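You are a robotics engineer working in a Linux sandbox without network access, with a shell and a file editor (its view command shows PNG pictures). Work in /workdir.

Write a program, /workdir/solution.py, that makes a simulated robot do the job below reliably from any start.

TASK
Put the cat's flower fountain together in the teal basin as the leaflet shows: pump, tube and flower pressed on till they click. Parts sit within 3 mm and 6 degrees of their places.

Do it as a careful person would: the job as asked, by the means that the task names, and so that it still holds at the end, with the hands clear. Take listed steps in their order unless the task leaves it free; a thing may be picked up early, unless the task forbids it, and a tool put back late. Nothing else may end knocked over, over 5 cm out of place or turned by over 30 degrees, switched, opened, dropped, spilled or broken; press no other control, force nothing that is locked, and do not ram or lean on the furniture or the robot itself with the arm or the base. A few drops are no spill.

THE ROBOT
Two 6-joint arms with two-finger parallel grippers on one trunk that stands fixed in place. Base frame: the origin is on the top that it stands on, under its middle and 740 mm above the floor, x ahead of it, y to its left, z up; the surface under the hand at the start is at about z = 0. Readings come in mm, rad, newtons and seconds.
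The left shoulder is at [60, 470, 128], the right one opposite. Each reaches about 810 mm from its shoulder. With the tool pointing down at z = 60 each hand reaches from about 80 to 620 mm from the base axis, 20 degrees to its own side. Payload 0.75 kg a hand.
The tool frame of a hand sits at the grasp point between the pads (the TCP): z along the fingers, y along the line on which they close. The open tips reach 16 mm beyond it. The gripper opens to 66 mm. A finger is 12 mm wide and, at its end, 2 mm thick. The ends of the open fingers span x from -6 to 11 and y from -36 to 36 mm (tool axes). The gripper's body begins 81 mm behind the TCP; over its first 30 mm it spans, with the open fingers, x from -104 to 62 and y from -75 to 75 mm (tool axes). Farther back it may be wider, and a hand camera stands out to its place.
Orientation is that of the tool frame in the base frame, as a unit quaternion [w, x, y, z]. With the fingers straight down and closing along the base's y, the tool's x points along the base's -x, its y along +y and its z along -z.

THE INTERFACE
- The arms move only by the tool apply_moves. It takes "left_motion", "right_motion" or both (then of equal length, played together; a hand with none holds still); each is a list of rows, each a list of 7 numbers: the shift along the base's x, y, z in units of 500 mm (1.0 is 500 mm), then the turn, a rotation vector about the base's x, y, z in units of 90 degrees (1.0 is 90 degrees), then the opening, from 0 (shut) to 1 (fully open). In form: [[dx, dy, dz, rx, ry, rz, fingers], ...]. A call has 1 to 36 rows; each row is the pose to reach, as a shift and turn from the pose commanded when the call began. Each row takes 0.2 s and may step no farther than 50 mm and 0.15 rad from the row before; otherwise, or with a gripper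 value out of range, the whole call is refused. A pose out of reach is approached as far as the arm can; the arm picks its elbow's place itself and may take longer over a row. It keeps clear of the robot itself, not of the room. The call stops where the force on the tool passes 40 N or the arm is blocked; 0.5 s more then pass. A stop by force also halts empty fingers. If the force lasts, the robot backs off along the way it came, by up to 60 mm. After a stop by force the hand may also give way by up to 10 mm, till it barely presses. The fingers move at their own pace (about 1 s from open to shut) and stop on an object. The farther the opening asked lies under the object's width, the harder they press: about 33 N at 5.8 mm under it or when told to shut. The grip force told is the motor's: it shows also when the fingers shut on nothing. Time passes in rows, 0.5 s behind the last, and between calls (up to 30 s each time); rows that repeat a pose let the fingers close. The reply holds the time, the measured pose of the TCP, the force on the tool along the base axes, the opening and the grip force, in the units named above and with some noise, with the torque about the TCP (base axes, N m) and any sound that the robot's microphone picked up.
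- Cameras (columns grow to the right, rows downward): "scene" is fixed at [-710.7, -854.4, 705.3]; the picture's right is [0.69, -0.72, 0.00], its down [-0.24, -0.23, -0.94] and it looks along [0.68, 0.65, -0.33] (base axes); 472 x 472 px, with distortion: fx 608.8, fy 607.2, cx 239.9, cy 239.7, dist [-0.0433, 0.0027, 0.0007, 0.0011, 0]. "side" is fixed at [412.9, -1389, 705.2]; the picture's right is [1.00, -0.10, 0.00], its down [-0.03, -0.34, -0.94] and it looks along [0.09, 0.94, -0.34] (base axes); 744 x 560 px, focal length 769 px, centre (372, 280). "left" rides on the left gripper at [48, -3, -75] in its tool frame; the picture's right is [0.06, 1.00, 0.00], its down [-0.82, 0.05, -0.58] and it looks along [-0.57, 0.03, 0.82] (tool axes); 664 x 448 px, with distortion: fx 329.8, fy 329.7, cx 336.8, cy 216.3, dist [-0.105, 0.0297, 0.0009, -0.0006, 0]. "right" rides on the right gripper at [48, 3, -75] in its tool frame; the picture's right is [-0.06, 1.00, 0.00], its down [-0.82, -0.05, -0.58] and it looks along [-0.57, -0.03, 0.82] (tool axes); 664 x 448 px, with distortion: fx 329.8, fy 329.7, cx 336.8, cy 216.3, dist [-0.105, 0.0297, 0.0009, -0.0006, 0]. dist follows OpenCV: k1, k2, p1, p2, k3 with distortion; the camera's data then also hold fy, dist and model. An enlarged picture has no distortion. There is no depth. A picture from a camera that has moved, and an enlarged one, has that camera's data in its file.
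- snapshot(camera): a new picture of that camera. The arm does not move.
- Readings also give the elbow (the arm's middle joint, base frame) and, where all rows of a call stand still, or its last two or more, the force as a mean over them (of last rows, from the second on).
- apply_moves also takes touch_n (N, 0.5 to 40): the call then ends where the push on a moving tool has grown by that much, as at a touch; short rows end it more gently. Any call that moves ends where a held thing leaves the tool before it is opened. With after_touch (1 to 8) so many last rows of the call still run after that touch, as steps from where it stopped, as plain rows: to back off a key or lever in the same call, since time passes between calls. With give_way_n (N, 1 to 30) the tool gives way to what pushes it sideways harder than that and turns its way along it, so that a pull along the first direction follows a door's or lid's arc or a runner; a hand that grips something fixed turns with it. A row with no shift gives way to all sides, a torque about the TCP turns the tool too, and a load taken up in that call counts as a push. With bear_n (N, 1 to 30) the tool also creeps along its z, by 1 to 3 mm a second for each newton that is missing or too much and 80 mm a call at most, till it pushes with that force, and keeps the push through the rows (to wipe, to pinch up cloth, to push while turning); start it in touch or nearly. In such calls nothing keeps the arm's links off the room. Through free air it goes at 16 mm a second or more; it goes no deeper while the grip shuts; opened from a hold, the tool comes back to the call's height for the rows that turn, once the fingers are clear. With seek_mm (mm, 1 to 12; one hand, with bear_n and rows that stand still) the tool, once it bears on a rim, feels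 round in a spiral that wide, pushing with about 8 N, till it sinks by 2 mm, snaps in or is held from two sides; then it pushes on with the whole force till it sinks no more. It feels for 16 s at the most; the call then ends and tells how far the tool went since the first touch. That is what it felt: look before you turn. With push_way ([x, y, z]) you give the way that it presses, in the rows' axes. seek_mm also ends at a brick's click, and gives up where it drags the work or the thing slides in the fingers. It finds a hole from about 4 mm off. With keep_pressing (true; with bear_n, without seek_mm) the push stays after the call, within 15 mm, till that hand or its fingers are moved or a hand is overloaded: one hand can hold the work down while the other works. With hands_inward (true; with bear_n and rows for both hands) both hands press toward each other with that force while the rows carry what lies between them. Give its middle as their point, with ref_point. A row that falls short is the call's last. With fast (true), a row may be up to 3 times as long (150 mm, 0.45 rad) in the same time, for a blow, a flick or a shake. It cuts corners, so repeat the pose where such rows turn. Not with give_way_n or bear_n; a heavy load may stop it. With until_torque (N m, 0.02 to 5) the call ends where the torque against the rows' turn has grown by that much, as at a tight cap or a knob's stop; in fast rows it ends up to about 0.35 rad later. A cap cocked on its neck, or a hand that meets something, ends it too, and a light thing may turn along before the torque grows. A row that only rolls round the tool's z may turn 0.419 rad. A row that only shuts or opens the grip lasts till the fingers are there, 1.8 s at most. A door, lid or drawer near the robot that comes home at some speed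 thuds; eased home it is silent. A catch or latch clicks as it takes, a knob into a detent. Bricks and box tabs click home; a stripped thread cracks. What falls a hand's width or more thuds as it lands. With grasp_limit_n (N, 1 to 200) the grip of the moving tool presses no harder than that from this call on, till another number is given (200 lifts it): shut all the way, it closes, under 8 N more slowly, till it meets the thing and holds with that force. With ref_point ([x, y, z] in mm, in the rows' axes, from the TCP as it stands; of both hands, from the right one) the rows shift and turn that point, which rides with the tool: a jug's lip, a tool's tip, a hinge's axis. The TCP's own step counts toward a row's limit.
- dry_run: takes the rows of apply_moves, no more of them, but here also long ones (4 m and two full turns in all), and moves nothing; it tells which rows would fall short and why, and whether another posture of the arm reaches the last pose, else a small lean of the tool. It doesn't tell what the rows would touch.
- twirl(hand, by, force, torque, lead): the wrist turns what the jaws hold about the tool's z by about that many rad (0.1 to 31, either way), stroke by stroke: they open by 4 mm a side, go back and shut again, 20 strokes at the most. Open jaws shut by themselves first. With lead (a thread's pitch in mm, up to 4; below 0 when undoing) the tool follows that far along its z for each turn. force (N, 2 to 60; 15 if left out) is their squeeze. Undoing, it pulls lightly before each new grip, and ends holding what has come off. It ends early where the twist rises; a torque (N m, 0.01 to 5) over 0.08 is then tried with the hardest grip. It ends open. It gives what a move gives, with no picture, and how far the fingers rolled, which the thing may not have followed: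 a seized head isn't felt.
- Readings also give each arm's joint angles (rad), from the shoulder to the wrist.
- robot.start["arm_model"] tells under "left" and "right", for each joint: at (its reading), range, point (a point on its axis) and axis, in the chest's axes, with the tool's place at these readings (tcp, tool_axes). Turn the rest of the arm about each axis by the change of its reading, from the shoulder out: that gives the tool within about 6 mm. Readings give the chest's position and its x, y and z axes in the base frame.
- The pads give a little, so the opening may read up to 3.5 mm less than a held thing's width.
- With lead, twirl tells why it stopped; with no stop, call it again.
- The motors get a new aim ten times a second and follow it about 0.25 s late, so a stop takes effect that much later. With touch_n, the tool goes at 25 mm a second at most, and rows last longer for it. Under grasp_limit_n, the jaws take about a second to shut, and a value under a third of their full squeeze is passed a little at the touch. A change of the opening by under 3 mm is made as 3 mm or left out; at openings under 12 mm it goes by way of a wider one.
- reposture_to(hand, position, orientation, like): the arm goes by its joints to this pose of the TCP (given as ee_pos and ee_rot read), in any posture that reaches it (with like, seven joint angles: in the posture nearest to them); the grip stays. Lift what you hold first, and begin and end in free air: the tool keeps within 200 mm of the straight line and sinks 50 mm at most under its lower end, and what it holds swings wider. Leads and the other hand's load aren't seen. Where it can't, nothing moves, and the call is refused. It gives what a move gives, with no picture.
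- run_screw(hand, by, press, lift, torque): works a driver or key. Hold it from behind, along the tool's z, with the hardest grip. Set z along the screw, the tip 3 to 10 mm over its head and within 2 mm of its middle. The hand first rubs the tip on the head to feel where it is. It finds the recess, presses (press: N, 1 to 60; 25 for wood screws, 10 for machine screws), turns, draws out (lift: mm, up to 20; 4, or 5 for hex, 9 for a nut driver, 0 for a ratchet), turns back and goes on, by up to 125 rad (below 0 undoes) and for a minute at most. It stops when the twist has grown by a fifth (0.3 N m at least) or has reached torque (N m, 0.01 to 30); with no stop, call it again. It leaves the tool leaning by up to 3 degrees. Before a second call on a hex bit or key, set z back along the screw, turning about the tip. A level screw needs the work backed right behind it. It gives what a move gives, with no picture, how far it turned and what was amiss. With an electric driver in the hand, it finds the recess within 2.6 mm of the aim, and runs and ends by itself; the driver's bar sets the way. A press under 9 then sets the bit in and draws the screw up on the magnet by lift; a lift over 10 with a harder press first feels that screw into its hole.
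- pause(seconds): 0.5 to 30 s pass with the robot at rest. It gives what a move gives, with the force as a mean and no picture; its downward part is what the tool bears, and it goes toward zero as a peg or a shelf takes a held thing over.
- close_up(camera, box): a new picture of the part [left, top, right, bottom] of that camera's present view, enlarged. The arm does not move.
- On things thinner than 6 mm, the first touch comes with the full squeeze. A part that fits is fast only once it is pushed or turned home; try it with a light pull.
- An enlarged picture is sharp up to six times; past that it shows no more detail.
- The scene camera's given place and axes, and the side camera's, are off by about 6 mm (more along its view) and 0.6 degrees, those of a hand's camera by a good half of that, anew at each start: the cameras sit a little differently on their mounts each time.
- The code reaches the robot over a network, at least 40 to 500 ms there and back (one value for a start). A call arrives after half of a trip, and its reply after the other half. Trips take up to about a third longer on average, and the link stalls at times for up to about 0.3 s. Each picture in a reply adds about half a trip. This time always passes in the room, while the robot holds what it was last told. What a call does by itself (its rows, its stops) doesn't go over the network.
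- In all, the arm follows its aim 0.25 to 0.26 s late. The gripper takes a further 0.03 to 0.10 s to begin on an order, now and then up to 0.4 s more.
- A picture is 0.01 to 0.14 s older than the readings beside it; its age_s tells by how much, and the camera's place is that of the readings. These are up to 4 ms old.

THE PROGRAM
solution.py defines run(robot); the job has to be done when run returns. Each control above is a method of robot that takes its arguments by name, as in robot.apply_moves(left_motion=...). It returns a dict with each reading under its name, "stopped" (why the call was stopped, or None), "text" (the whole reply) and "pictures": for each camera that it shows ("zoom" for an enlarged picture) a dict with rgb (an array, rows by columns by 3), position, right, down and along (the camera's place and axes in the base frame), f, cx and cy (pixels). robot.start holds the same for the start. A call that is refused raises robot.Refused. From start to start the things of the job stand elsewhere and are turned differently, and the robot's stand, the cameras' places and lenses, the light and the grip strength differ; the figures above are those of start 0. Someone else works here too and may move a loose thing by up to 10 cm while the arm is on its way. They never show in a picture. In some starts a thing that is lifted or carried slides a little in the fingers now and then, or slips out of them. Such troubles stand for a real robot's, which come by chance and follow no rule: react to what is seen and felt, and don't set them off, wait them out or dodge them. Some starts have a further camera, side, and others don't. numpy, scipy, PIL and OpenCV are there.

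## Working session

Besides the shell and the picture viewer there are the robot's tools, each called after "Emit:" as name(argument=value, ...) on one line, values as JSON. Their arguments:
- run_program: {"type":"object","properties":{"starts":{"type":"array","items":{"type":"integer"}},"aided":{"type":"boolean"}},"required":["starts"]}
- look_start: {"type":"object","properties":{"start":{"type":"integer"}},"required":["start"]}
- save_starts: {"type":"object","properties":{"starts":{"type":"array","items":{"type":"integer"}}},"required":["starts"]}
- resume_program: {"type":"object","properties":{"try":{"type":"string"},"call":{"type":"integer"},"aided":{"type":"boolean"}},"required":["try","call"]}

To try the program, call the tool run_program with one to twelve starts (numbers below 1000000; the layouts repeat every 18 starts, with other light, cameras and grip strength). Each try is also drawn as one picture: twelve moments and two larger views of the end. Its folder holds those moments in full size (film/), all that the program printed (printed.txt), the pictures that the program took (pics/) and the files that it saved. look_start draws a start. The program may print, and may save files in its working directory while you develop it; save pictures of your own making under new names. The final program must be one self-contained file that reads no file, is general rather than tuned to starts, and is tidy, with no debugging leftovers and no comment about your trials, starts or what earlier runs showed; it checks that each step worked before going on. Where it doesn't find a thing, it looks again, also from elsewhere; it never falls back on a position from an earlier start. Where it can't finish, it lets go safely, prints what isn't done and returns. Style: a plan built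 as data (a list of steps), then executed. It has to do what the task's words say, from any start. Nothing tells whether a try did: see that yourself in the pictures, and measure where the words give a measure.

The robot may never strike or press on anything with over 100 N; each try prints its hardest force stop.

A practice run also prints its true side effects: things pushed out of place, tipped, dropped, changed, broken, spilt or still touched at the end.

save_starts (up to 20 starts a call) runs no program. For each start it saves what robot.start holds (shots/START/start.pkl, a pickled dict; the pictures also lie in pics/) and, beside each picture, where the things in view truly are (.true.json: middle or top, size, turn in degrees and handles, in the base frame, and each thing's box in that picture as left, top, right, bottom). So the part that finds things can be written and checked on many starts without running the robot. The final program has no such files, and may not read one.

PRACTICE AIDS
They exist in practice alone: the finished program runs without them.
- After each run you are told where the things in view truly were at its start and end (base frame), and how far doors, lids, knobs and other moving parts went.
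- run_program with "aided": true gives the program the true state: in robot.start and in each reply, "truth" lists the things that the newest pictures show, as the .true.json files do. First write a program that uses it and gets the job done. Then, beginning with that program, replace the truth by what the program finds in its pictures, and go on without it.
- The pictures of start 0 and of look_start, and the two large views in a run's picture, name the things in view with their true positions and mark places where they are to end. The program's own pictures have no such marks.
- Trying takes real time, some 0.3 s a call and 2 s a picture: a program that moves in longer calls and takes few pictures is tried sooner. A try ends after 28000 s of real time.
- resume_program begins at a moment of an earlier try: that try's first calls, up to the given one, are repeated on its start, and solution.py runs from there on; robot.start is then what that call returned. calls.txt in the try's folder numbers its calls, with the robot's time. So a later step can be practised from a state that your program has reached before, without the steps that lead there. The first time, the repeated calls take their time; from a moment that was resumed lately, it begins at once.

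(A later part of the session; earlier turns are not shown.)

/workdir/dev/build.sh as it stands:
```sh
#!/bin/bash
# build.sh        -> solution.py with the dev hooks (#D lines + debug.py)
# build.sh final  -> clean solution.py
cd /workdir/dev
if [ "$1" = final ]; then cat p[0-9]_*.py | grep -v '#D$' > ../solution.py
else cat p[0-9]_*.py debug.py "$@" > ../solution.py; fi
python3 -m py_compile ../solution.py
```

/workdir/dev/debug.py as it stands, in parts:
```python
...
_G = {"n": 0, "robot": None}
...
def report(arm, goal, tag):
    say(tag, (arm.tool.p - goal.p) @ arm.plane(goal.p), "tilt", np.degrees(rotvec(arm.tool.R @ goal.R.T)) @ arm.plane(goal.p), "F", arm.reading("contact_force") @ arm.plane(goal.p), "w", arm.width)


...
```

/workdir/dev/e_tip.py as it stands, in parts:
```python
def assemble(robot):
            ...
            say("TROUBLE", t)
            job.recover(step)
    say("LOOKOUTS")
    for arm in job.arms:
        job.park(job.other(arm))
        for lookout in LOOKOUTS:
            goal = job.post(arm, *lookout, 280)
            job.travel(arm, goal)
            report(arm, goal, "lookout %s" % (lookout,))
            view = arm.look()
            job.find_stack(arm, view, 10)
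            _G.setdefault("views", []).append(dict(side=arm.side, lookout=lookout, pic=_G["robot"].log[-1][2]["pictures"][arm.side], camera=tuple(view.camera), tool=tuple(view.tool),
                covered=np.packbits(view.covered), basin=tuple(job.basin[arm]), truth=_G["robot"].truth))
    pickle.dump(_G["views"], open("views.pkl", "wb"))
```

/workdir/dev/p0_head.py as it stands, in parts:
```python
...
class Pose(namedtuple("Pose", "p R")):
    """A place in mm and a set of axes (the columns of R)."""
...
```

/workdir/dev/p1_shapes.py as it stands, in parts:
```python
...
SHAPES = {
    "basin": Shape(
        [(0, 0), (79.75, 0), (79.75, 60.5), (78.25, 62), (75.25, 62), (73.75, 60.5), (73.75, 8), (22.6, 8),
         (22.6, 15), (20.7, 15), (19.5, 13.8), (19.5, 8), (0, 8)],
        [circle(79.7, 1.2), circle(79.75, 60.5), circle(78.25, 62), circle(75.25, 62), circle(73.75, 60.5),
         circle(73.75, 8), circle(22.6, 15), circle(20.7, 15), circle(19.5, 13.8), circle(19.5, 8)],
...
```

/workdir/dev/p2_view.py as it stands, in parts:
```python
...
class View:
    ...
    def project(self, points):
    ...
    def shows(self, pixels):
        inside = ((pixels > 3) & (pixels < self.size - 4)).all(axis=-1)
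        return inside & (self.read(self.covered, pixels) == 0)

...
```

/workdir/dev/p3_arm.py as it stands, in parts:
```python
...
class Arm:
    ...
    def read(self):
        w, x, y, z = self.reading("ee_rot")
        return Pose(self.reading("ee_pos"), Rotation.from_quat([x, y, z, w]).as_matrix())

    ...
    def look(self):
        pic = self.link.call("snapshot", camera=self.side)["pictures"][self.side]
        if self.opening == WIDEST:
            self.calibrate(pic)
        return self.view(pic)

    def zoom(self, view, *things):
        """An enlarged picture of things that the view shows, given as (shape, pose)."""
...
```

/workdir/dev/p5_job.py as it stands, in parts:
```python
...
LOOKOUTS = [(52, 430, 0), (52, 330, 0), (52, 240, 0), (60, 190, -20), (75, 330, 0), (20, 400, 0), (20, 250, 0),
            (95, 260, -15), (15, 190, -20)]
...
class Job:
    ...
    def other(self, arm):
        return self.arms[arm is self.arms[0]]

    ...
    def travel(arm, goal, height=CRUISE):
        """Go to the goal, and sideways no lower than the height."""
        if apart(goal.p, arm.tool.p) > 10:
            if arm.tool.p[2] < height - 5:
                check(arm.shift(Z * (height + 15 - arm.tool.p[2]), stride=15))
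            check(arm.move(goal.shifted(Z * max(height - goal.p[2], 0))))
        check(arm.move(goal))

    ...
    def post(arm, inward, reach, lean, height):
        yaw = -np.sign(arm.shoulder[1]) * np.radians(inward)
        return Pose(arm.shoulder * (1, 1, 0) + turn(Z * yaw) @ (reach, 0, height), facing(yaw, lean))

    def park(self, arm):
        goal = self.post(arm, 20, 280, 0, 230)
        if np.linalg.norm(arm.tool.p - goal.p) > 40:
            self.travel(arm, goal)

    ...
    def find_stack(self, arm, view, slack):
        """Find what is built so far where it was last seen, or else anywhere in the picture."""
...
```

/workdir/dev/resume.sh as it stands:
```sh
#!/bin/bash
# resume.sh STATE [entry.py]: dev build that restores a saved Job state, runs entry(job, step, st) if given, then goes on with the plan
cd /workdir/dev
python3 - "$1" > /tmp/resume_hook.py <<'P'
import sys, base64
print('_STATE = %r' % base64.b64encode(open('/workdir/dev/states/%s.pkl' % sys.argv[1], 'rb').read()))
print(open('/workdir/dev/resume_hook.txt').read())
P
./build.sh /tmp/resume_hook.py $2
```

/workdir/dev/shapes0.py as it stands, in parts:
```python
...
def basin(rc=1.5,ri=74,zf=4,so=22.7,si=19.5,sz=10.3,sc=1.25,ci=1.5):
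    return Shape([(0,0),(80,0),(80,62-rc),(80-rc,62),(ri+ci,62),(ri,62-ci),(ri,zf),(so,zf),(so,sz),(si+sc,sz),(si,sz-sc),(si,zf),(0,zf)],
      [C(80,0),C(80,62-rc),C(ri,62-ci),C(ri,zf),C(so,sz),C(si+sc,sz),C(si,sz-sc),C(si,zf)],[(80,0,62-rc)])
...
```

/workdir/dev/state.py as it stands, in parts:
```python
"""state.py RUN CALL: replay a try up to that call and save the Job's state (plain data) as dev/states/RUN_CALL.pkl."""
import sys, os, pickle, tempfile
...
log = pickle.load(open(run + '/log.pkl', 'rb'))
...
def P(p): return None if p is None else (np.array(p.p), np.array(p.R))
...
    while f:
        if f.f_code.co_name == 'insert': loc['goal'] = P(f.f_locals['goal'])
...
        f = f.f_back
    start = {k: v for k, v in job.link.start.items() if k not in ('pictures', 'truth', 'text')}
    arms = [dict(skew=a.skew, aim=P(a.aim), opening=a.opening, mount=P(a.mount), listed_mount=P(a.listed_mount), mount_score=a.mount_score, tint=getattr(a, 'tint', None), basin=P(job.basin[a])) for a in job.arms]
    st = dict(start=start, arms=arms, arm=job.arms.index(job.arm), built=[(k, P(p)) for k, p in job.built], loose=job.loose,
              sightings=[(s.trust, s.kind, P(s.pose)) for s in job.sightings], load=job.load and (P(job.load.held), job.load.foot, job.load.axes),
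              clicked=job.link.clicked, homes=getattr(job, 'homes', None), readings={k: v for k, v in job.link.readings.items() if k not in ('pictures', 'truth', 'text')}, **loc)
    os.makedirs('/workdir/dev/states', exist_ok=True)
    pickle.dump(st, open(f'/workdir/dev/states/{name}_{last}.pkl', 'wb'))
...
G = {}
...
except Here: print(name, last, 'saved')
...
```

Emit:
run_program(starts=[100,101,102,103], aided=true)

```text
start 100: the program crashed; ended at 147 s after 86 calls; force stops 0; side effects: none; picture: runs/025_start100/film.png
truly, at the start (base frame, mm): fountain basin middle [251.0, 9.0, 39.0], turned -84.0 degrees; foam collar middle [244.0, 154.0, 19.0], turned -84.0 degrees; filter dish middle [325.0, 289.0, 18.0], turned -84.0 degrees; charcoal pod middle [190.0, -120.0, 15.0], turned -84.0 degrees; charcoal pod middle [269.0, -132.0, 15.0], turned -84.0 degrees; drinking disc middle [377.0, -252.0, 21.0], turned -84.0 degrees; fountain pump middle [166.0, 123.0, 30.0], turned -84.0 degrees; riser tube middle [170.0, 197.0, 42.0], turned -84.0 degrees; flower spout middle [209.0, -208.0, 24.0], turned -84.0 degrees; flower fountain board middle [293.0, 13.0, 12.0], turned -84.0 degrees; flower fountain leaflet middle [630.0, 361.0, 133.0], turned -85.0 degrees; green t-shirt middle [361.0, -502.0, 32.0], its own corners (two of the hem, then the upper outer ends) [[365.0, -581.0, 1.0], [357.0, -509.0, 1.0], [459.0, -453.0, 1.0], [284.0, -557.0, 1.0]], the middle of its top edge [383.0, -418.0, 5.0], 20% lying open
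truly, at the end (base frame, mm): fountain basin middle [251.0, 9.0, 39.0], turned -84.0 degrees; foam collar middle [261.0, 157.0, 19.0], turned -82.0 degrees; filter dish middle [325.0, 289.0, 18.0], turned -84.0 degrees; charcoal pod middle [190.0, -120.0, 15.0], turned -84.0 degrees; charcoal pod middle [269.0, -132.0, 15.0], turned -84.0 degrees; drinking disc middle [377.0, -252.0, 21.0], turned -84.0 degrees; fountain pump middle [217.0, 135.0, 27.0], turned -116.0 degrees; riser tube middle [151.0, 182.0, 17.0], turned 36.0 degrees; flower spout middle [150.0, -262.0, 20.0], turned 176.0 degrees; green t-shirt middle [361.0, -502.0, 32.0], its own corners (two of the hem, then the upper outer ends) [[365.0, -581.0, 1.0], [357.0, -509.0, 1.0], [459.0, -453.0, 1.0], [284.0, -557.0, 1.0]], the middle of its top edge [383.0, -418.0, 5.0], 20% lying open; flower fountain leaflet middle [630.0, 361.0, 133.0], turned -85.0 degrees; flower fountain board middle [293.0, 13.0, 12.0], turned -84.0 degrees
Traceback (most recent call last):
  File "solution.py", line 1369, in run
    assemble(robot)  #D
    ~~~~~~~~^^^^^^^
  File "solution.py", line 1480, in assemble
    job.pick(step, job.sighted(kind)[0])
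    ~~~~~~~~^^^^^^^^^^^^^^^^^^^^^^^^^^^^
  File "solution.py", line 1097, in pick
    first, yaw = self.approach(arm, step, sighting.pose)
                 ~~~~~~~~~~~~~^^^^^^^^^^^^^^^^^^^^^^^^^^
  File "solution.py", line 1070, in approach
    natural = self.placing_axes(arm, step)[0]
              ~~~~~~~~~~~~~~~~~^^^^^^^^^^^
  File "solution.py", line 1030, in placing_axes
    seat = self.basin[arm] * self.seat(step)
                             ~~~~~~~~~^^^^^^
  File "solution.py", line 871, in seat
    return dict(self.built)[step.onto] * Pose(np.array(step.seat, float), np.eye(3))
           ~~~~~~~~~~~~~~~~^^^^^^^^^^^
KeyError: 'dish'

start 101: the program crashed; ended at 161 s after 103 calls; force stops 0; side effects: cf pump on the floor; cf riser on the floor; picture: runs/025_start101/film.png
truly, at the start (base frame, mm): fountain basin middle [265.0, 22.0, 39.0], turned -86.0 degrees; foam collar middle [263.0, 167.0, 19.0], turned -86.0 degrees; filter dish middle [347.0, 299.0, 18.0], turned -86.0 degrees; charcoal pod middle [199.0, -105.0, 15.0], turned -86.0 degrees; charcoal pod middle [278.0, -120.0, 15.0], turned -86.0 degrees; drinking disc middle [382.0, -244.0, 21.0], turned -86.0 degrees; fountain pump middle [183.0, 139.0, 30.0], turned -86.0 degrees; riser tube middle [190.0, 212.0, 42.0], turned -86.0 degrees; flower spout middle [215.0, -194.0, 24.0], turned -86.0 degrees; flower fountain board middle [307.0, 24.0, 12.0], turned -86.0 degrees; water purifier board middle [310.0, 70.0, -168.0], turned -90.0 degrees; flower fountain leaflet middle [662.0, 357.0, 133.0], turned -89.0 degrees
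truly, at the end (base frame, mm): fountain basin middle [265.0, 22.0, 39.0], turned -86.0 degrees; foam collar middle [27.0, 100.0, 28.0], turned 13.0 degrees; filter dish middle [347.0, 299.0, 18.0], turned -86.0 degrees; charcoal pod middle [199.0, -105.0, 15.0], turned -86.0 degrees; charcoal pod middle [278.0, -120.0, 15.0], turned -86.0 degrees; drinking disc middle [382.0, -244.0, 21.0], turned -86.0 degrees; riser tube middle [-217.0, 263.0, -731.0], turned -70.0 degrees; flower spout middle [185.0, -210.0, 24.0], turned -101.0 degrees; green t-shirt middle [361.0, -502.0, 32.0], its own corners (two of the hem, then the upper outer ends) [[365.0, -581.0, 1.0], [357.0, -509.0, 1.0], [459.0, -453.0, 1.0], [284.0, -557.0, 1.0]], the middle of its top edge [383.0, -418.0, 5.0], 20% lying open; flower fountain leaflet middle [662.0, 357.0, 133.0], turned -89.0 degrees; flower fountain board middle [307.0, 24.0, 12.0], turned -86.0 degrees
Traceback (most recent call last):
  File "solution.py", line 1369, in run
    assemble(robot)  #D
    ~~~~~~~~^^^^^^^
  File "solution.py", line 1480, in assemble
    job.pick(step, job.sighted(kind)[0])
    ~~~~~~~~^^^^^^^^^^^^^^^^^^^^^^^^^^^^
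  File "solution.py", line 1097, in pick
    first, yaw = self.approach(arm, step, sighting.pose)
                 ~~~~~~~~~~~~~^^^^^^^^^^^^^^^^^^^^^^^^^^
  File "solution.py", line 1070, in approach
    natural = self.placing_axes(arm, step)[0]
              ~~~~~~~~~~~~~~~~~^^^^^^^^^^^
  File "solution.py", line 1030, in placing_axes
    seat = self.basin[arm] * self.seat(step)
                             ~~~~~~~~~^^^^^^
  File "solution.py", line 871, in seat
    return dict(self.built)[step.onto] * Pose(np.array(step.seat, float), np.eye(3))
           ~~~~~~~~~~~~~~~~^^^^^^^^^^^
KeyError: 'dish'

start 102: the program crashed; ended at 168 s after 101 calls; force stops 0; side effects: cf riser on the floor; picture: runs/025_start102/film.png
truly, at the start (base frame, mm): fountain basin middle [271.0, -13.0, 39.0], turned -88.0 degrees; foam collar middle [273.0, 132.0, 19.0], turned -88.0 degrees; filter dish middle [361.0, 263.0, 18.0], turned -88.0 degrees; charcoal pod middle [201.0, -137.0, 15.0], turned -88.0 degrees; charcoal pod middle [280.0, -155.0, 15.0], turned -88.0 degrees; drinking disc middle [381.0, -281.0, 21.0], turned -88.0 degrees; fountain pump middle [193.0, 107.0, 30.0], turned -88.0 degrees; riser tube middle [201.0, 180.0, 42.0], turned -88.0 degrees; flower spout middle [216.0, -227.0, 24.0], turned -88.0 degrees; flower fountain board middle [313.0, -11.0, 12.0], turned -88.0 degrees; green t-shirt middle [361.0, -502.0, 32.0], its own corners (two of the hem, then the upper outer ends) [[365.0, -581.0, 1.0], [357.0, -509.0, 1.0], [459.0, -453.0, 1.0], [284.0, -557.0, 1.0]], the middle of its top edge [383.0, -418.0, 5.0], 20% lying open; flower fountain leaflet middle [659.0, 361.0, 133.0], turned -90.0 degrees
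truly, at the end (base frame, mm): fountain basin middle [271.0, -13.0, 39.0], turned -88.0 degrees; foam collar middle [427.0, 172.0, 36.0], turned 7.0 degrees; filter dish middle [361.0, 263.0, 18.0], turned -88.0 degrees; charcoal pod middle [201.0, -137.0, 15.0], turned -88.0 degrees; charcoal pod middle [280.0, -155.0, 15.0], turned -88.0 degrees; drinking disc middle [381.0, -281.0, 21.0], turned -88.0 degrees; fountain pump middle [224.0, 85.0, 27.0], turned -23.0 degrees; riser tube middle [-212.0, 147.0, -731.0], turned -87.0 degrees; flower spout middle [157.0, -235.0, 20.0], turned -27.0 degrees; green t-shirt middle [361.0, -502.0, 32.0], its own corners (two of the hem, then the upper outer ends) [[365.0, -581.0, 1.0], [357.0, -509.0, 1.0], [459.0, -453.0, 1.0], [284.0, -557.0, 1.0]], the middle of its top edge [383.0, -418.0, 5.0], 20% lying open; flower fountain leaflet middle [659.0, 361.0, 133.0], turned -90.0 degrees; flower fountain board middle [313.0, -11.0, 12.0], turned -88.0 degrees
Traceback (most recent call last):
  File "solution.py", line 1369, in run
    assemble(robot)  #D
    ~~~~~~~~^^^^^^^
  File "solution.py", line 1480, in assemble
    job.pick(step, job.sighted(kind)[0])
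    ~~~~~~~~^^^^^^^^^^^^^^^^^^^^^^^^^^^^
  File "solution.py", line 1097, in pick
    first, yaw = self.approach(arm, step, sighting.pose)
                 ~~~~~~~~~~~~~^^^^^^^^^^^^^^^^^^^^^^^^^^
  File "solution.py", line 1070, in approach
    natural = self.placing_axes(arm, step)[0]
              ~~~~~~~~~~~~~~~~~^^^^^^^^^^^
  File "solution.py", line 1030, in placing_axes
    seat = self.basin[arm] * self.seat(step)
                             ~~~~~~~~~^^^^^^
  File "solution.py", line 871, in seat
    return dict(self.built)[step.onto] * Pose(np.array(step.seat, float), np.eye(3))
           ~~~~~~~~~~~~~~~~^^^^^^^^^^^
KeyError: 'dish'

start 103: the program crashed; ended at 184 s after 102 calls; force stops 0; side effects: none; picture: runs/025_start103/film.png
truly, at the start (base frame, mm): fountain basin middle [260.0, 9.0, 39.0], turned -89.0 degrees; foam collar middle [264.0, 154.0, 19.0], turned -89.0 degrees; filter dish middle [354.0, 283.0, 18.0], turned -89.0 degrees; charcoal pod middle [189.0, -115.0, 15.0], turned -89.0 degrees; charcoal pod middle [268.0, -133.0, 15.0], turned -89.0 degrees; drinking disc middle [367.0, -261.0, 21.0], turned -89.0 degrees; fountain pump middle [184.0, 129.0, 30.0], turned -89.0 degrees; riser tube middle [193.0, 202.0, 42.0], turned -89.0 degrees; flower spout middle [203.0, -205.0, 24.0], turned -89.0 degrees; flower fountain board middle [302.0, 10.0, 12.0], turned -89.0 degrees; filter housing middle [418.0, 342.0, -110.0], turned -90.0 degrees; filter base middle [366.0, 70.0, -141.0], turned -90.0 degrees; flower fountain leaflet middle [654.0, 366.0, 133.0], turned -90.0 degrees; water purifier board middle [310.0, 70.0, -168.0], turned -90.0 degrees; resin cartridge middle [422.0, -205.0, -142.0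], turned -90.0 degrees
truly, at the end (base frame, mm): fountain basin middle [260.0, 9.0, 39.0], turned -89.0 degrees; foam collar middle [337.0, 143.0, 19.0], turned -69.0 degrees; filter dish middle [354.0, 283.0, 18.0], turned -89.0 degrees; charcoal pod middle [189.0, -115.0, 15.0], turned -89.0 degrees; charcoal pod middle [268.0, -133.0, 15.0], turned -89.0 degrees; drinking disc middle [367.0, -261.0, 21.0], turned -89.0 degrees; fountain pump middle [26.0, 68.0, 19.0], turned 25.0 degrees; riser tube middle [213.0, 201.0, 17.0], turned -173.0 degrees; flower spout middle [197.0, -227.0, 28.0], turned -146.0 degrees; green t-shirt middle [361.0, -502.0, 32.0], its own corners (two of the hem, then the upper outer ends) [[365.0, -581.0, 1.0], [357.0, -509.0, 1.0], [459.0, -453.0, 1.0], [284.0, -557.0, 1.0]], the middle of its top edge [383.0, -418.0, 5.0], 20% lying open; filter housing middle [418.0, 342.0, -110.0], turned -90.0 degrees; flower fountain leaflet middle [654.0, 366.0, 133.0], turned -90.0 degrees; resin cartridge middle [422.0, -205.0, -142.0], turned -90.0 degrees; flower fountain board middle [302.0, 10.0, 12.0], turned -89.0 degrees
truly, parts that move: brown carton back bottom flap turns from 90 (shut) to 0 (open) degrees: 0 at the start, 0 to 0 on the way, 0 at the end
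Traceback (most recent call last):
  File "solution.py", line 1369, in run
    assemble(robot)  #D
    ~~~~~~~~^^^^^^^
  File "solution.py", line 1480, in assemble
    job.pick(step, job.sighted(kind)[0])
    ~~~~~~~~^^^^^^^^^^^^^^^^^^^^^^^^^^^^
  File "solution.py", line 1097, in pick
    first, yaw = self.approach(arm, step, sighting.pose)
                 ~~~~~~~~~~~~~^^^^^^^^^^^^^^^^^^^^^^^^^^
  File "solution.py", line 1070, in approach
    natural = self.placing_axes(arm, step)[0]
              ~~~~~~~~~~~~~~~~~^^^^^^^^^^^
  File "solution.py", line 1030, in placing_axes
    seat = self.basin[arm] * self.seat(step)
                             ~~~~~~~~~^^^^^^
  File "solution.py", line 871, in seat
    return dict(self.built)[step.onto] * Pose(np.array(step.seat, float), np.eye(3))
           ~~~~~~~~~~~~~~~~^^^^^^^^^^^
KeyError: 'dish'
```

```bash
cd /workdir/dev
python3 - <<'E'
s=open('state.py').read()
s=s.replace("def capture():\n    f = sys._getframe(); job = None; loc = {}","def capture(f=None):\n    f = f or sys._getframe(); job = None; loc = {}")
s=s.replace("        if f.f_code.co_name == 'persist': job = f.f_locals['job']; loc['step'] = G['PLAN'].index(f.f_locals['step'])\n","        if f.f_code.co_name == 'assemble': job = f.f_locals['job']\n")
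s=s.replace("clicked=job.link.clicked,","clicked=job.link.clicked, homes=getattr(job, 'homes', None),")
s+='''except Exception as e:
    tb = e.__traceback__
    while tb.tb_frame.f_code.co_name != 'assemble': tb = tb.tb_next
    capture(tb.tb_frame); print(name, 'saved at crash')
'''
open('state.py','w').write(s)
E
(python3 state.py 025_start100 86; python3 state.py 025_start101 103) & (python3 state.py 025_start102 101; python3 state.py 025_start103 102); wait
cat > e_look.py <<'E'


def entry(job, step, st):
    views = []
    for arm in job.arms:
        job.park(job.other(arm))
        for lookout in LOOKOUTS:
            goal = job.post(arm, *lookout, 280)
            job.travel(arm, goal)
            report(arm, goal, "lookout %s" % (lookout,))
            view = arm.look()
            job.find_stack(arm, view, 10)
            views.append(dict(side=arm.side, lookout=lookout, pic=_G["robot"].log[-1][2]["pictures"][arm.side], camera=tuple(view.camera), tool=tuple(view.tool),
                covered=np.packbits(view.covered), basin=tuple(job.basin[arm]), truth=_G["robot"].truth))
            for t in _G["robot"].truth:
                k = next((k for k, n in (("flower", "spout"), ("tube", "riser"), ("pump", "pump"), ("collar", "collar")) if n in t["name"]), None)
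                px = view.project(np.array(t["centre"], float))
                if k and t.get("tilt", 0) > 20 and view.shows(px) and np.linalg.norm(view.camera.p - t["centre"]) < 420 and sum(v.get("zoom") == k for v in views) < 2:
                    close = arm.zoom(view, (SHAPES["flower"], Pose(np.array(t["centre"], float) - 16 * Z, np.eye(3))), (SHAPES["collar"], Pose(np.array(t["centre"], float) + 20 * X, np.eye(3))), (SHAPES["collar"], Pose(np.array(t["centre"], float) - 20 * X, np.eye(3))))
                    views.append(dict(zoom=k, side=arm.side, pic=_G["robot"].log[-1][2]["pictures"]["zoom"], camera=tuple(close.camera), tool=tuple(close.tool), covered=np.packbits(close.covered), basin=tuple(job.basin[arm]), truth=[t]))
    pickle.dump(views, open("views.pkl", "wb"))
    return "stop"
E
./resume.sh 025_start100_86 e_look.py
```

```text
025_start100 saved at crash
025_start102 saved at crash
025_start101 saved at crash
025_start103 saved at crash
```

Emit:
resume_program(try="025_start100", call=86, aided=true)

```text
start 100: the program ran to its end; ended at 209 s after 62 calls; force stops 0; side effects: none; picture: runs/026_start100/film.png
truly, at the start (base frame, mm): fountain basin middle [251.0, 9.0, 39.0], turned -84.0 degrees; foam collar middle [244.0, 154.0, 19.0], turned -84.0 degrees; filter dish middle [325.0, 289.0, 18.0], turned -84.0 degrees; charcoal pod middle [190.0, -120.0, 15.0], turned -84.0 degrees; charcoal pod middle [269.0, -132.0, 15.0], turned -84.0 degrees; drinking disc middle [377.0, -252.0, 21.0], turned -84.0 degrees; fountain pump middle [166.0, 123.0, 30.0], turned -84.0 degrees; riser tube middle [170.0, 197.0, 42.0], turned -84.0 degrees; flower spout middle [209.0, -208.0, 24.0], turned -84.0 degrees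; flower fountain board middle [293.0, 13.0, 12.0], turned -84.0 degrees; flower fountain leaflet middle [630.0, 361.0, 133.0], turned -85.0 degrees; green t-shirt middle [361.0, -502.0, 32.0], its own corners (two of the hem, then the upper outer ends) [[365.0, -581.0, 1.0], [357.0, -509.0, 1.0], [459.0, -453.0, 1.0], [284.0, -557.0, 1.0]], the middle of its top edge [383.0, -418.0, 5.0], 20% lying open
truly, at the end (base frame, mm): fountain basin middle [251.0, 9.0, 39.0], turned -84.0 degrees; foam collar middle [261.0, 157.0, 19.0], turned -82.0 degrees; filter dish middle [325.0, 289.0, 18.0], turned -84.0 degrees; charcoal pod middle [190.0, -120.0, 15.0], turned -84.0 degrees; charcoal pod middle [269.0, -132.0, 15.0], turned -84.0 degrees; drinking disc middle [377.0, -252.0, 21.0], turned -84.0 degrees; fountain pump middle [217.0, 135.0, 27.0], turned -116.0 degrees; riser tube middle [151.0, 182.0, 17.0], turned 36.0 degrees; flower spout middle [150.0, -262.0, 20.0], turned 176.0 degrees; green t-shirt middle [361.0, -502.0, 32.0], its own corners (two of the hem, then the upper outer ends) [[365.0, -581.0, 1.0], [357.0, -509.0, 1.0], [459.0, -453.0, 1.0], [284.0, -557.0, 1.0]], the middle of its top edge [383.0, -418.0, 5.0], 20% lying open; flower fountain leaflet middle [630.0, 361.0, 133.0], turned -85.0 degrees; flower fountain board middle [293.0, 13.0, 12.0], turned -84.0 degrees
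```

```bash
cd /workdir/dev; grep -v stack ../runs/026_start100/log.txt | cut -c1-170; ./resume.sh 025_start103_102 e_look.py
```

```text
  0 RESUME drift [array([ 0.1, -0.1,  0.0]), array([ 0.0,  0.1, -0.1])] [65.7, 65.5] None
  2 lookout (52, 430, 0) [ 0.0 -0.1  0.8] tilt [-0.2  0.7  0.3] F [-4.3  0.2 -2.6] w 65.7
  5 lookout (52, 330, 0) [ 5.4  0.9 -1.1] tilt [-0.0  0.8  0.0] F [ 2.8 -0.0  1.5] w 65.7
  9 lookout (52, 240, 0) [ 3.4 -1.0  2.3] tilt [-0.1  0.0 -0.2] F [2.4 0.5 1.2] w 65.7
 14 lookout (60, 190, -20) [ 1.3 -1.1  5.1] tilt [-0.2 -0.5 -0.1] F [-0.3  0.5 -0.4] w 65.7
 18 lookout (75, 330, 0) [0.7 0.3 0.1] tilt [0.0 0.6 0.1] F [-1.1  0.3 -0.7] w 65.7
 21 lookout (20, 400, 0) [-0.1 -2.8 -0.9] tilt [-0.0  0.8 -0.9] F [-4.2 -1.3 -1.0] w 65.7
 24 lookout (20, 250, 0) [ 2.7 -0.9  3.2] tilt [ 0.1  0.3 -0.4] F [2.0 0.5 1.9] w 65.7
 27 lookout (95, 260, -15) [ 1.2 -0.5  1.3] tilt [ 0.1 -0.0  0.4] F [-2.6 -0.1 -1.5] w 65.7
 30 lookout (15, 190, -20) [-1.1 -3.2  3.5] tilt [-0.1  0.1 -0.2] F [-2.0  0.5 -3.4] w 65.7
 35 lookout (52, 430, 0) [ 0.4  1.1 -7.4] tilt [-0.2  0.8  0.1] F [-3.9 -0.1 -2.3] w 65.5
 38 lookout (52, 330, 0) [ 5.1  2.0 -6.4] tilt [-0.2  0.7  0.4] F [ 3.6 -1.0  2.4] w 65.5
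 41 lookout (52, 240, 0) [ 3.6  1.9 -2.5] tilt [-0.2  0.4  0.5] F [ 1.1 -0.3  0.6] w 65.5
 45 lookout (60, 190, -20) [ 3.8  0.8 -0.5] tilt [ 0.1 -0.5  0.3] F [ 0.0 -0.2  1.6] w 65.5
 49 lookout (75, 330, 0) [ 1.2  0.6 -4.0] tilt [-0.0  0.8 -0.0] F [-0.9  0.1 -1.8] w 65.5
 52 lookout (20, 400, 0) [-1.6  5.4 -6.8] tilt [-0.4  0.7  1.2] F [-3.8  0.7 -2.3] w 65.5
 55 lookout (20, 250, 0) [ 2.7  3.4 -2.8] tilt [-0.4  0.4  0.5] F [ 1.9 -0.5  1.2] w 65.5
 58 lookout (95, 260, -15) [ 2.5  1.0 -3.8] tilt [-0.2  0.7  0.1] F [-1.9  0.7 -1.0] w 65.5
 61 lookout (15, 190, -20) [-3.7  5.3 -3.4] tilt [-0.1  0.6  0.5] F [-1.9  0.3 -2.1] w 65.5
```

Emit:
resume_program(try="025_start103", call=102, aided=true)

```text
start 103: the program ran to its end; ended at 263 s after 64 calls; force stops 0; side effects: none; picture: runs/027_start103/film.png
truly, at the start (base frame, mm): fountain basin middle [260.0, 9.0, 39.0], turned -89.0 degrees; foam collar middle [264.0, 154.0, 19.0], turned -89.0 degrees; filter dish middle [354.0, 283.0, 18.0], turned -89.0 degrees; charcoal pod middle [189.0, -115.0, 15.0], turned -89.0 degrees; charcoal pod middle [268.0, -133.0, 15.0], turned -89.0 degrees; drinking disc middle [367.0, -261.0, 21.0], turned -89.0 degrees; fountain pump middle [184.0, 129.0, 30.0], turned -89.0 degrees; riser tube middle [193.0, 202.0, 42.0], turned -89.0 degrees; flower spout middle [203.0, -205.0, 24.0], turned -89.0 degrees; flower fountain board middle [302.0, 10.0, 12.0], turned -89.0 degrees; filter housing middle [418.0, 342.0, -110.0], turned -90.0 degrees; filter base middle [366.0, 70.0, -141.0], turned -90.0 degrees; flower fountain leaflet middle [654.0, 366.0, 133.0], turned -90.0 degrees; water purifier board middle [310.0, 70.0, -168.0],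 turned -90.0 degrees; resin cartridge middle [422.0, -205.0, -142.0], turned -90.0 degrees
truly, at the end (base frame, mm): fountain basin middle [260.0, 9.0, 39.0], turned -89.0 degrees; foam collar middle [337.0, 143.0, 19.0], turned -69.0 degrees; filter dish middle [354.0, 283.0, 18.0], turned -89.0 degrees; charcoal pod middle [189.0, -115.0, 15.0], turned -89.0 degrees; charcoal pod middle [268.0, -133.0, 15.0], turned -89.0 degrees; drinking disc middle [367.0, -261.0, 21.0], turned -89.0 degrees; fountain pump middle [26.0, 68.0, 19.0], turned 25.0 degrees; riser tube middle [213.0, 201.0, 17.0], turned -173.0 degrees; flower spout middle [197.0, -227.0, 28.0], turned -146.0 degrees; green t-shirt middle [361.0, -502.0, 32.0], its own corners (two of the hem, then the upper outer ends) [[365.0, -581.0, 1.0], [357.0, -509.0, 1.0], [459.0, -453.0, 1.0], [284.0, -557.0, 1.0]], the middle of its top edge [383.0, -418.0, 5.0], 20% lying open; filter housing middle [418.0, 342.0, -110.0], turned -90.0 degrees; flower fountain leaflet middle [654.0, 366.0, 133.0], turned -90.0 degrees; flower fountain board middle [302.0, 10.0, 12.0], turned -89.0 degrees
truly, parts that move: brown carton back bottom flap turns from 90 (shut) to 0 (open) degrees: 0 at the start, 0 to 0 on the way, 0 at the end
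```

```bash
cd /workdir/dev; ./resume.sh 025_start102_101 e_look.py
```

```text
(no output)
```

Emit:
resume_program(try="025_start102", call=101, aided=true)

```text
start 102: the program ran to its end; ended at 230 s after 62 calls; force stops 0; side effects: cf riser on the floor; picture: runs/028_start102/film.png
truly, at the start (base frame, mm): fountain basin middle [271.0, -13.0, 39.0], turned -88.0 degrees; foam collar middle [273.0, 132.0, 19.0], turned -88.0 degrees; filter dish middle [361.0, 263.0, 18.0], turned -88.0 degrees; charcoal pod middle [201.0, -137.0, 15.0], turned -88.0 degrees; charcoal pod middle [280.0, -155.0, 15.0], turned -88.0 degrees; drinking disc middle [381.0, -281.0, 21.0], turned -88.0 degrees; fountain pump middle [193.0, 107.0, 30.0], turned -88.0 degrees; riser tube middle [201.0, 180.0, 42.0], turned -88.0 degrees; flower spout middle [216.0, -227.0, 24.0], turned -88.0 degrees; flower fountain board middle [313.0, -11.0, 12.0], turned -88.0 degrees; green t-shirt middle [361.0, -502.0, 32.0], its own corners (two of the hem, then the upper outer ends) [[365.0, -581.0, 1.0], [357.0, -509.0, 1.0], [459.0, -453.0, 1.0], [284.0, -557.0, 1.0]], the middle of its top edge [383.0, -418.0, 5.0], 20% lying open; flower fountain leaflet middle [659.0, 361.0, 133.0], turned -90.0 degrees
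truly, at the end (base frame, mm): fountain basin middle [271.0, -13.0, 39.0], turned -88.0 degrees; foam collar middle [427.0, 172.0, 36.0], turned 7.0 degrees; filter dish middle [361.0, 263.0, 18.0], turned -88.0 degrees; charcoal pod middle [201.0, -137.0, 15.0], turned -88.0 degrees; charcoal pod middle [280.0, -155.0, 15.0], turned -88.0 degrees; drinking disc middle [381.0, -281.0, 21.0], turned -88.0 degrees; fountain pump middle [224.0, 85.0, 27.0], turned -23.0 degrees; riser tube middle [-212.0, 147.0, -731.0], turned -87.0 degrees; flower spout middle [157.0, -235.0, 20.0], turned -27.0 degrees; green t-shirt middle [361.0, -502.0, 32.0], its own corners (two of the hem, then the upper outer ends) [[365.0, -581.0, 1.0], [357.0, -509.0, 1.0], [459.0, -453.0, 1.0], [284.0, -557.0, 1.0]], the middle of its top edge [383.0, -418.0, 5.0], 20% lying open; flower fountain leaflet middle [659.0, 361.0, 133.0], turned -90.0 degrees; flower fountain board middle [313.0, -11.0, 12.0], turned -88.0 degrees
```

```bash
cd /workdir; ls dev | head -100; wc -l dev/p?.py; cat dev/build.sh
```

```text
an1.py
an2.py
an3.py
an4.py
an5.py
an6.py
b2.py
b3.py
b4.py
b5.py
b6.py
base0.py
build.sh
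bundle.py
c1.py
c2.py
c3.py
c4.py
c5.py
c6.py
colours.pkl
d1.py
d10.py
d11.py
d2.py
d3.py
d4.py
d5.py
d6.py
d7.py
d8.py
d9.py
data.py
debug.py
dims.py
e_jam.py
e_look.py
e_tip.py
exp1.py
exp2.py
exp3.py
exp4.py
exp5.py
exp6.py
fing.py
fing2.py
fing3.py
kin.py
logger.py
mont.py
old_p3_018.txt
old_p3_020.txt
old_p4_020.txt
old_p5_015.txt
old_p5_018.txt
old_p5_020.txt
old_p5_024.txt
p0_head.py
p1_shapes.py
p2_view.py
p3_arm.py
p4_search.py
p5_job.py
replay.py
resume.sh
resume_hook.txt
sh2.py
sh3.py
sh4.py
sh5.py
shapes0.py
state.py
states
t1.py
t2.py
t3.py
t4.py
t5.py
t6.py
vt.py
#!/bin/bash
# build.sh        -> solution.py with the dev hooks (#D lines + debug.py)
# build.sh final  -> clean solution.py
cd /workdir/dev
if [ "$1" = final ]; then cat p[0-9]_*.py | grep -v '#D$' > ../solution.py
else cat p[0-9]_*.py debug.py "$@" > ../solution.py; fi
python3 -m py_compile ../solution.pywc: 'dev/p?.py': No such file or directory
```

```bash
cd /workdir/dev; cat p0.py p1.py p2.py
```

```text
cat: p0.py: No such file or directory
cat: p1.py: No such file or directory
cat: p2.py: No such file or directory
```

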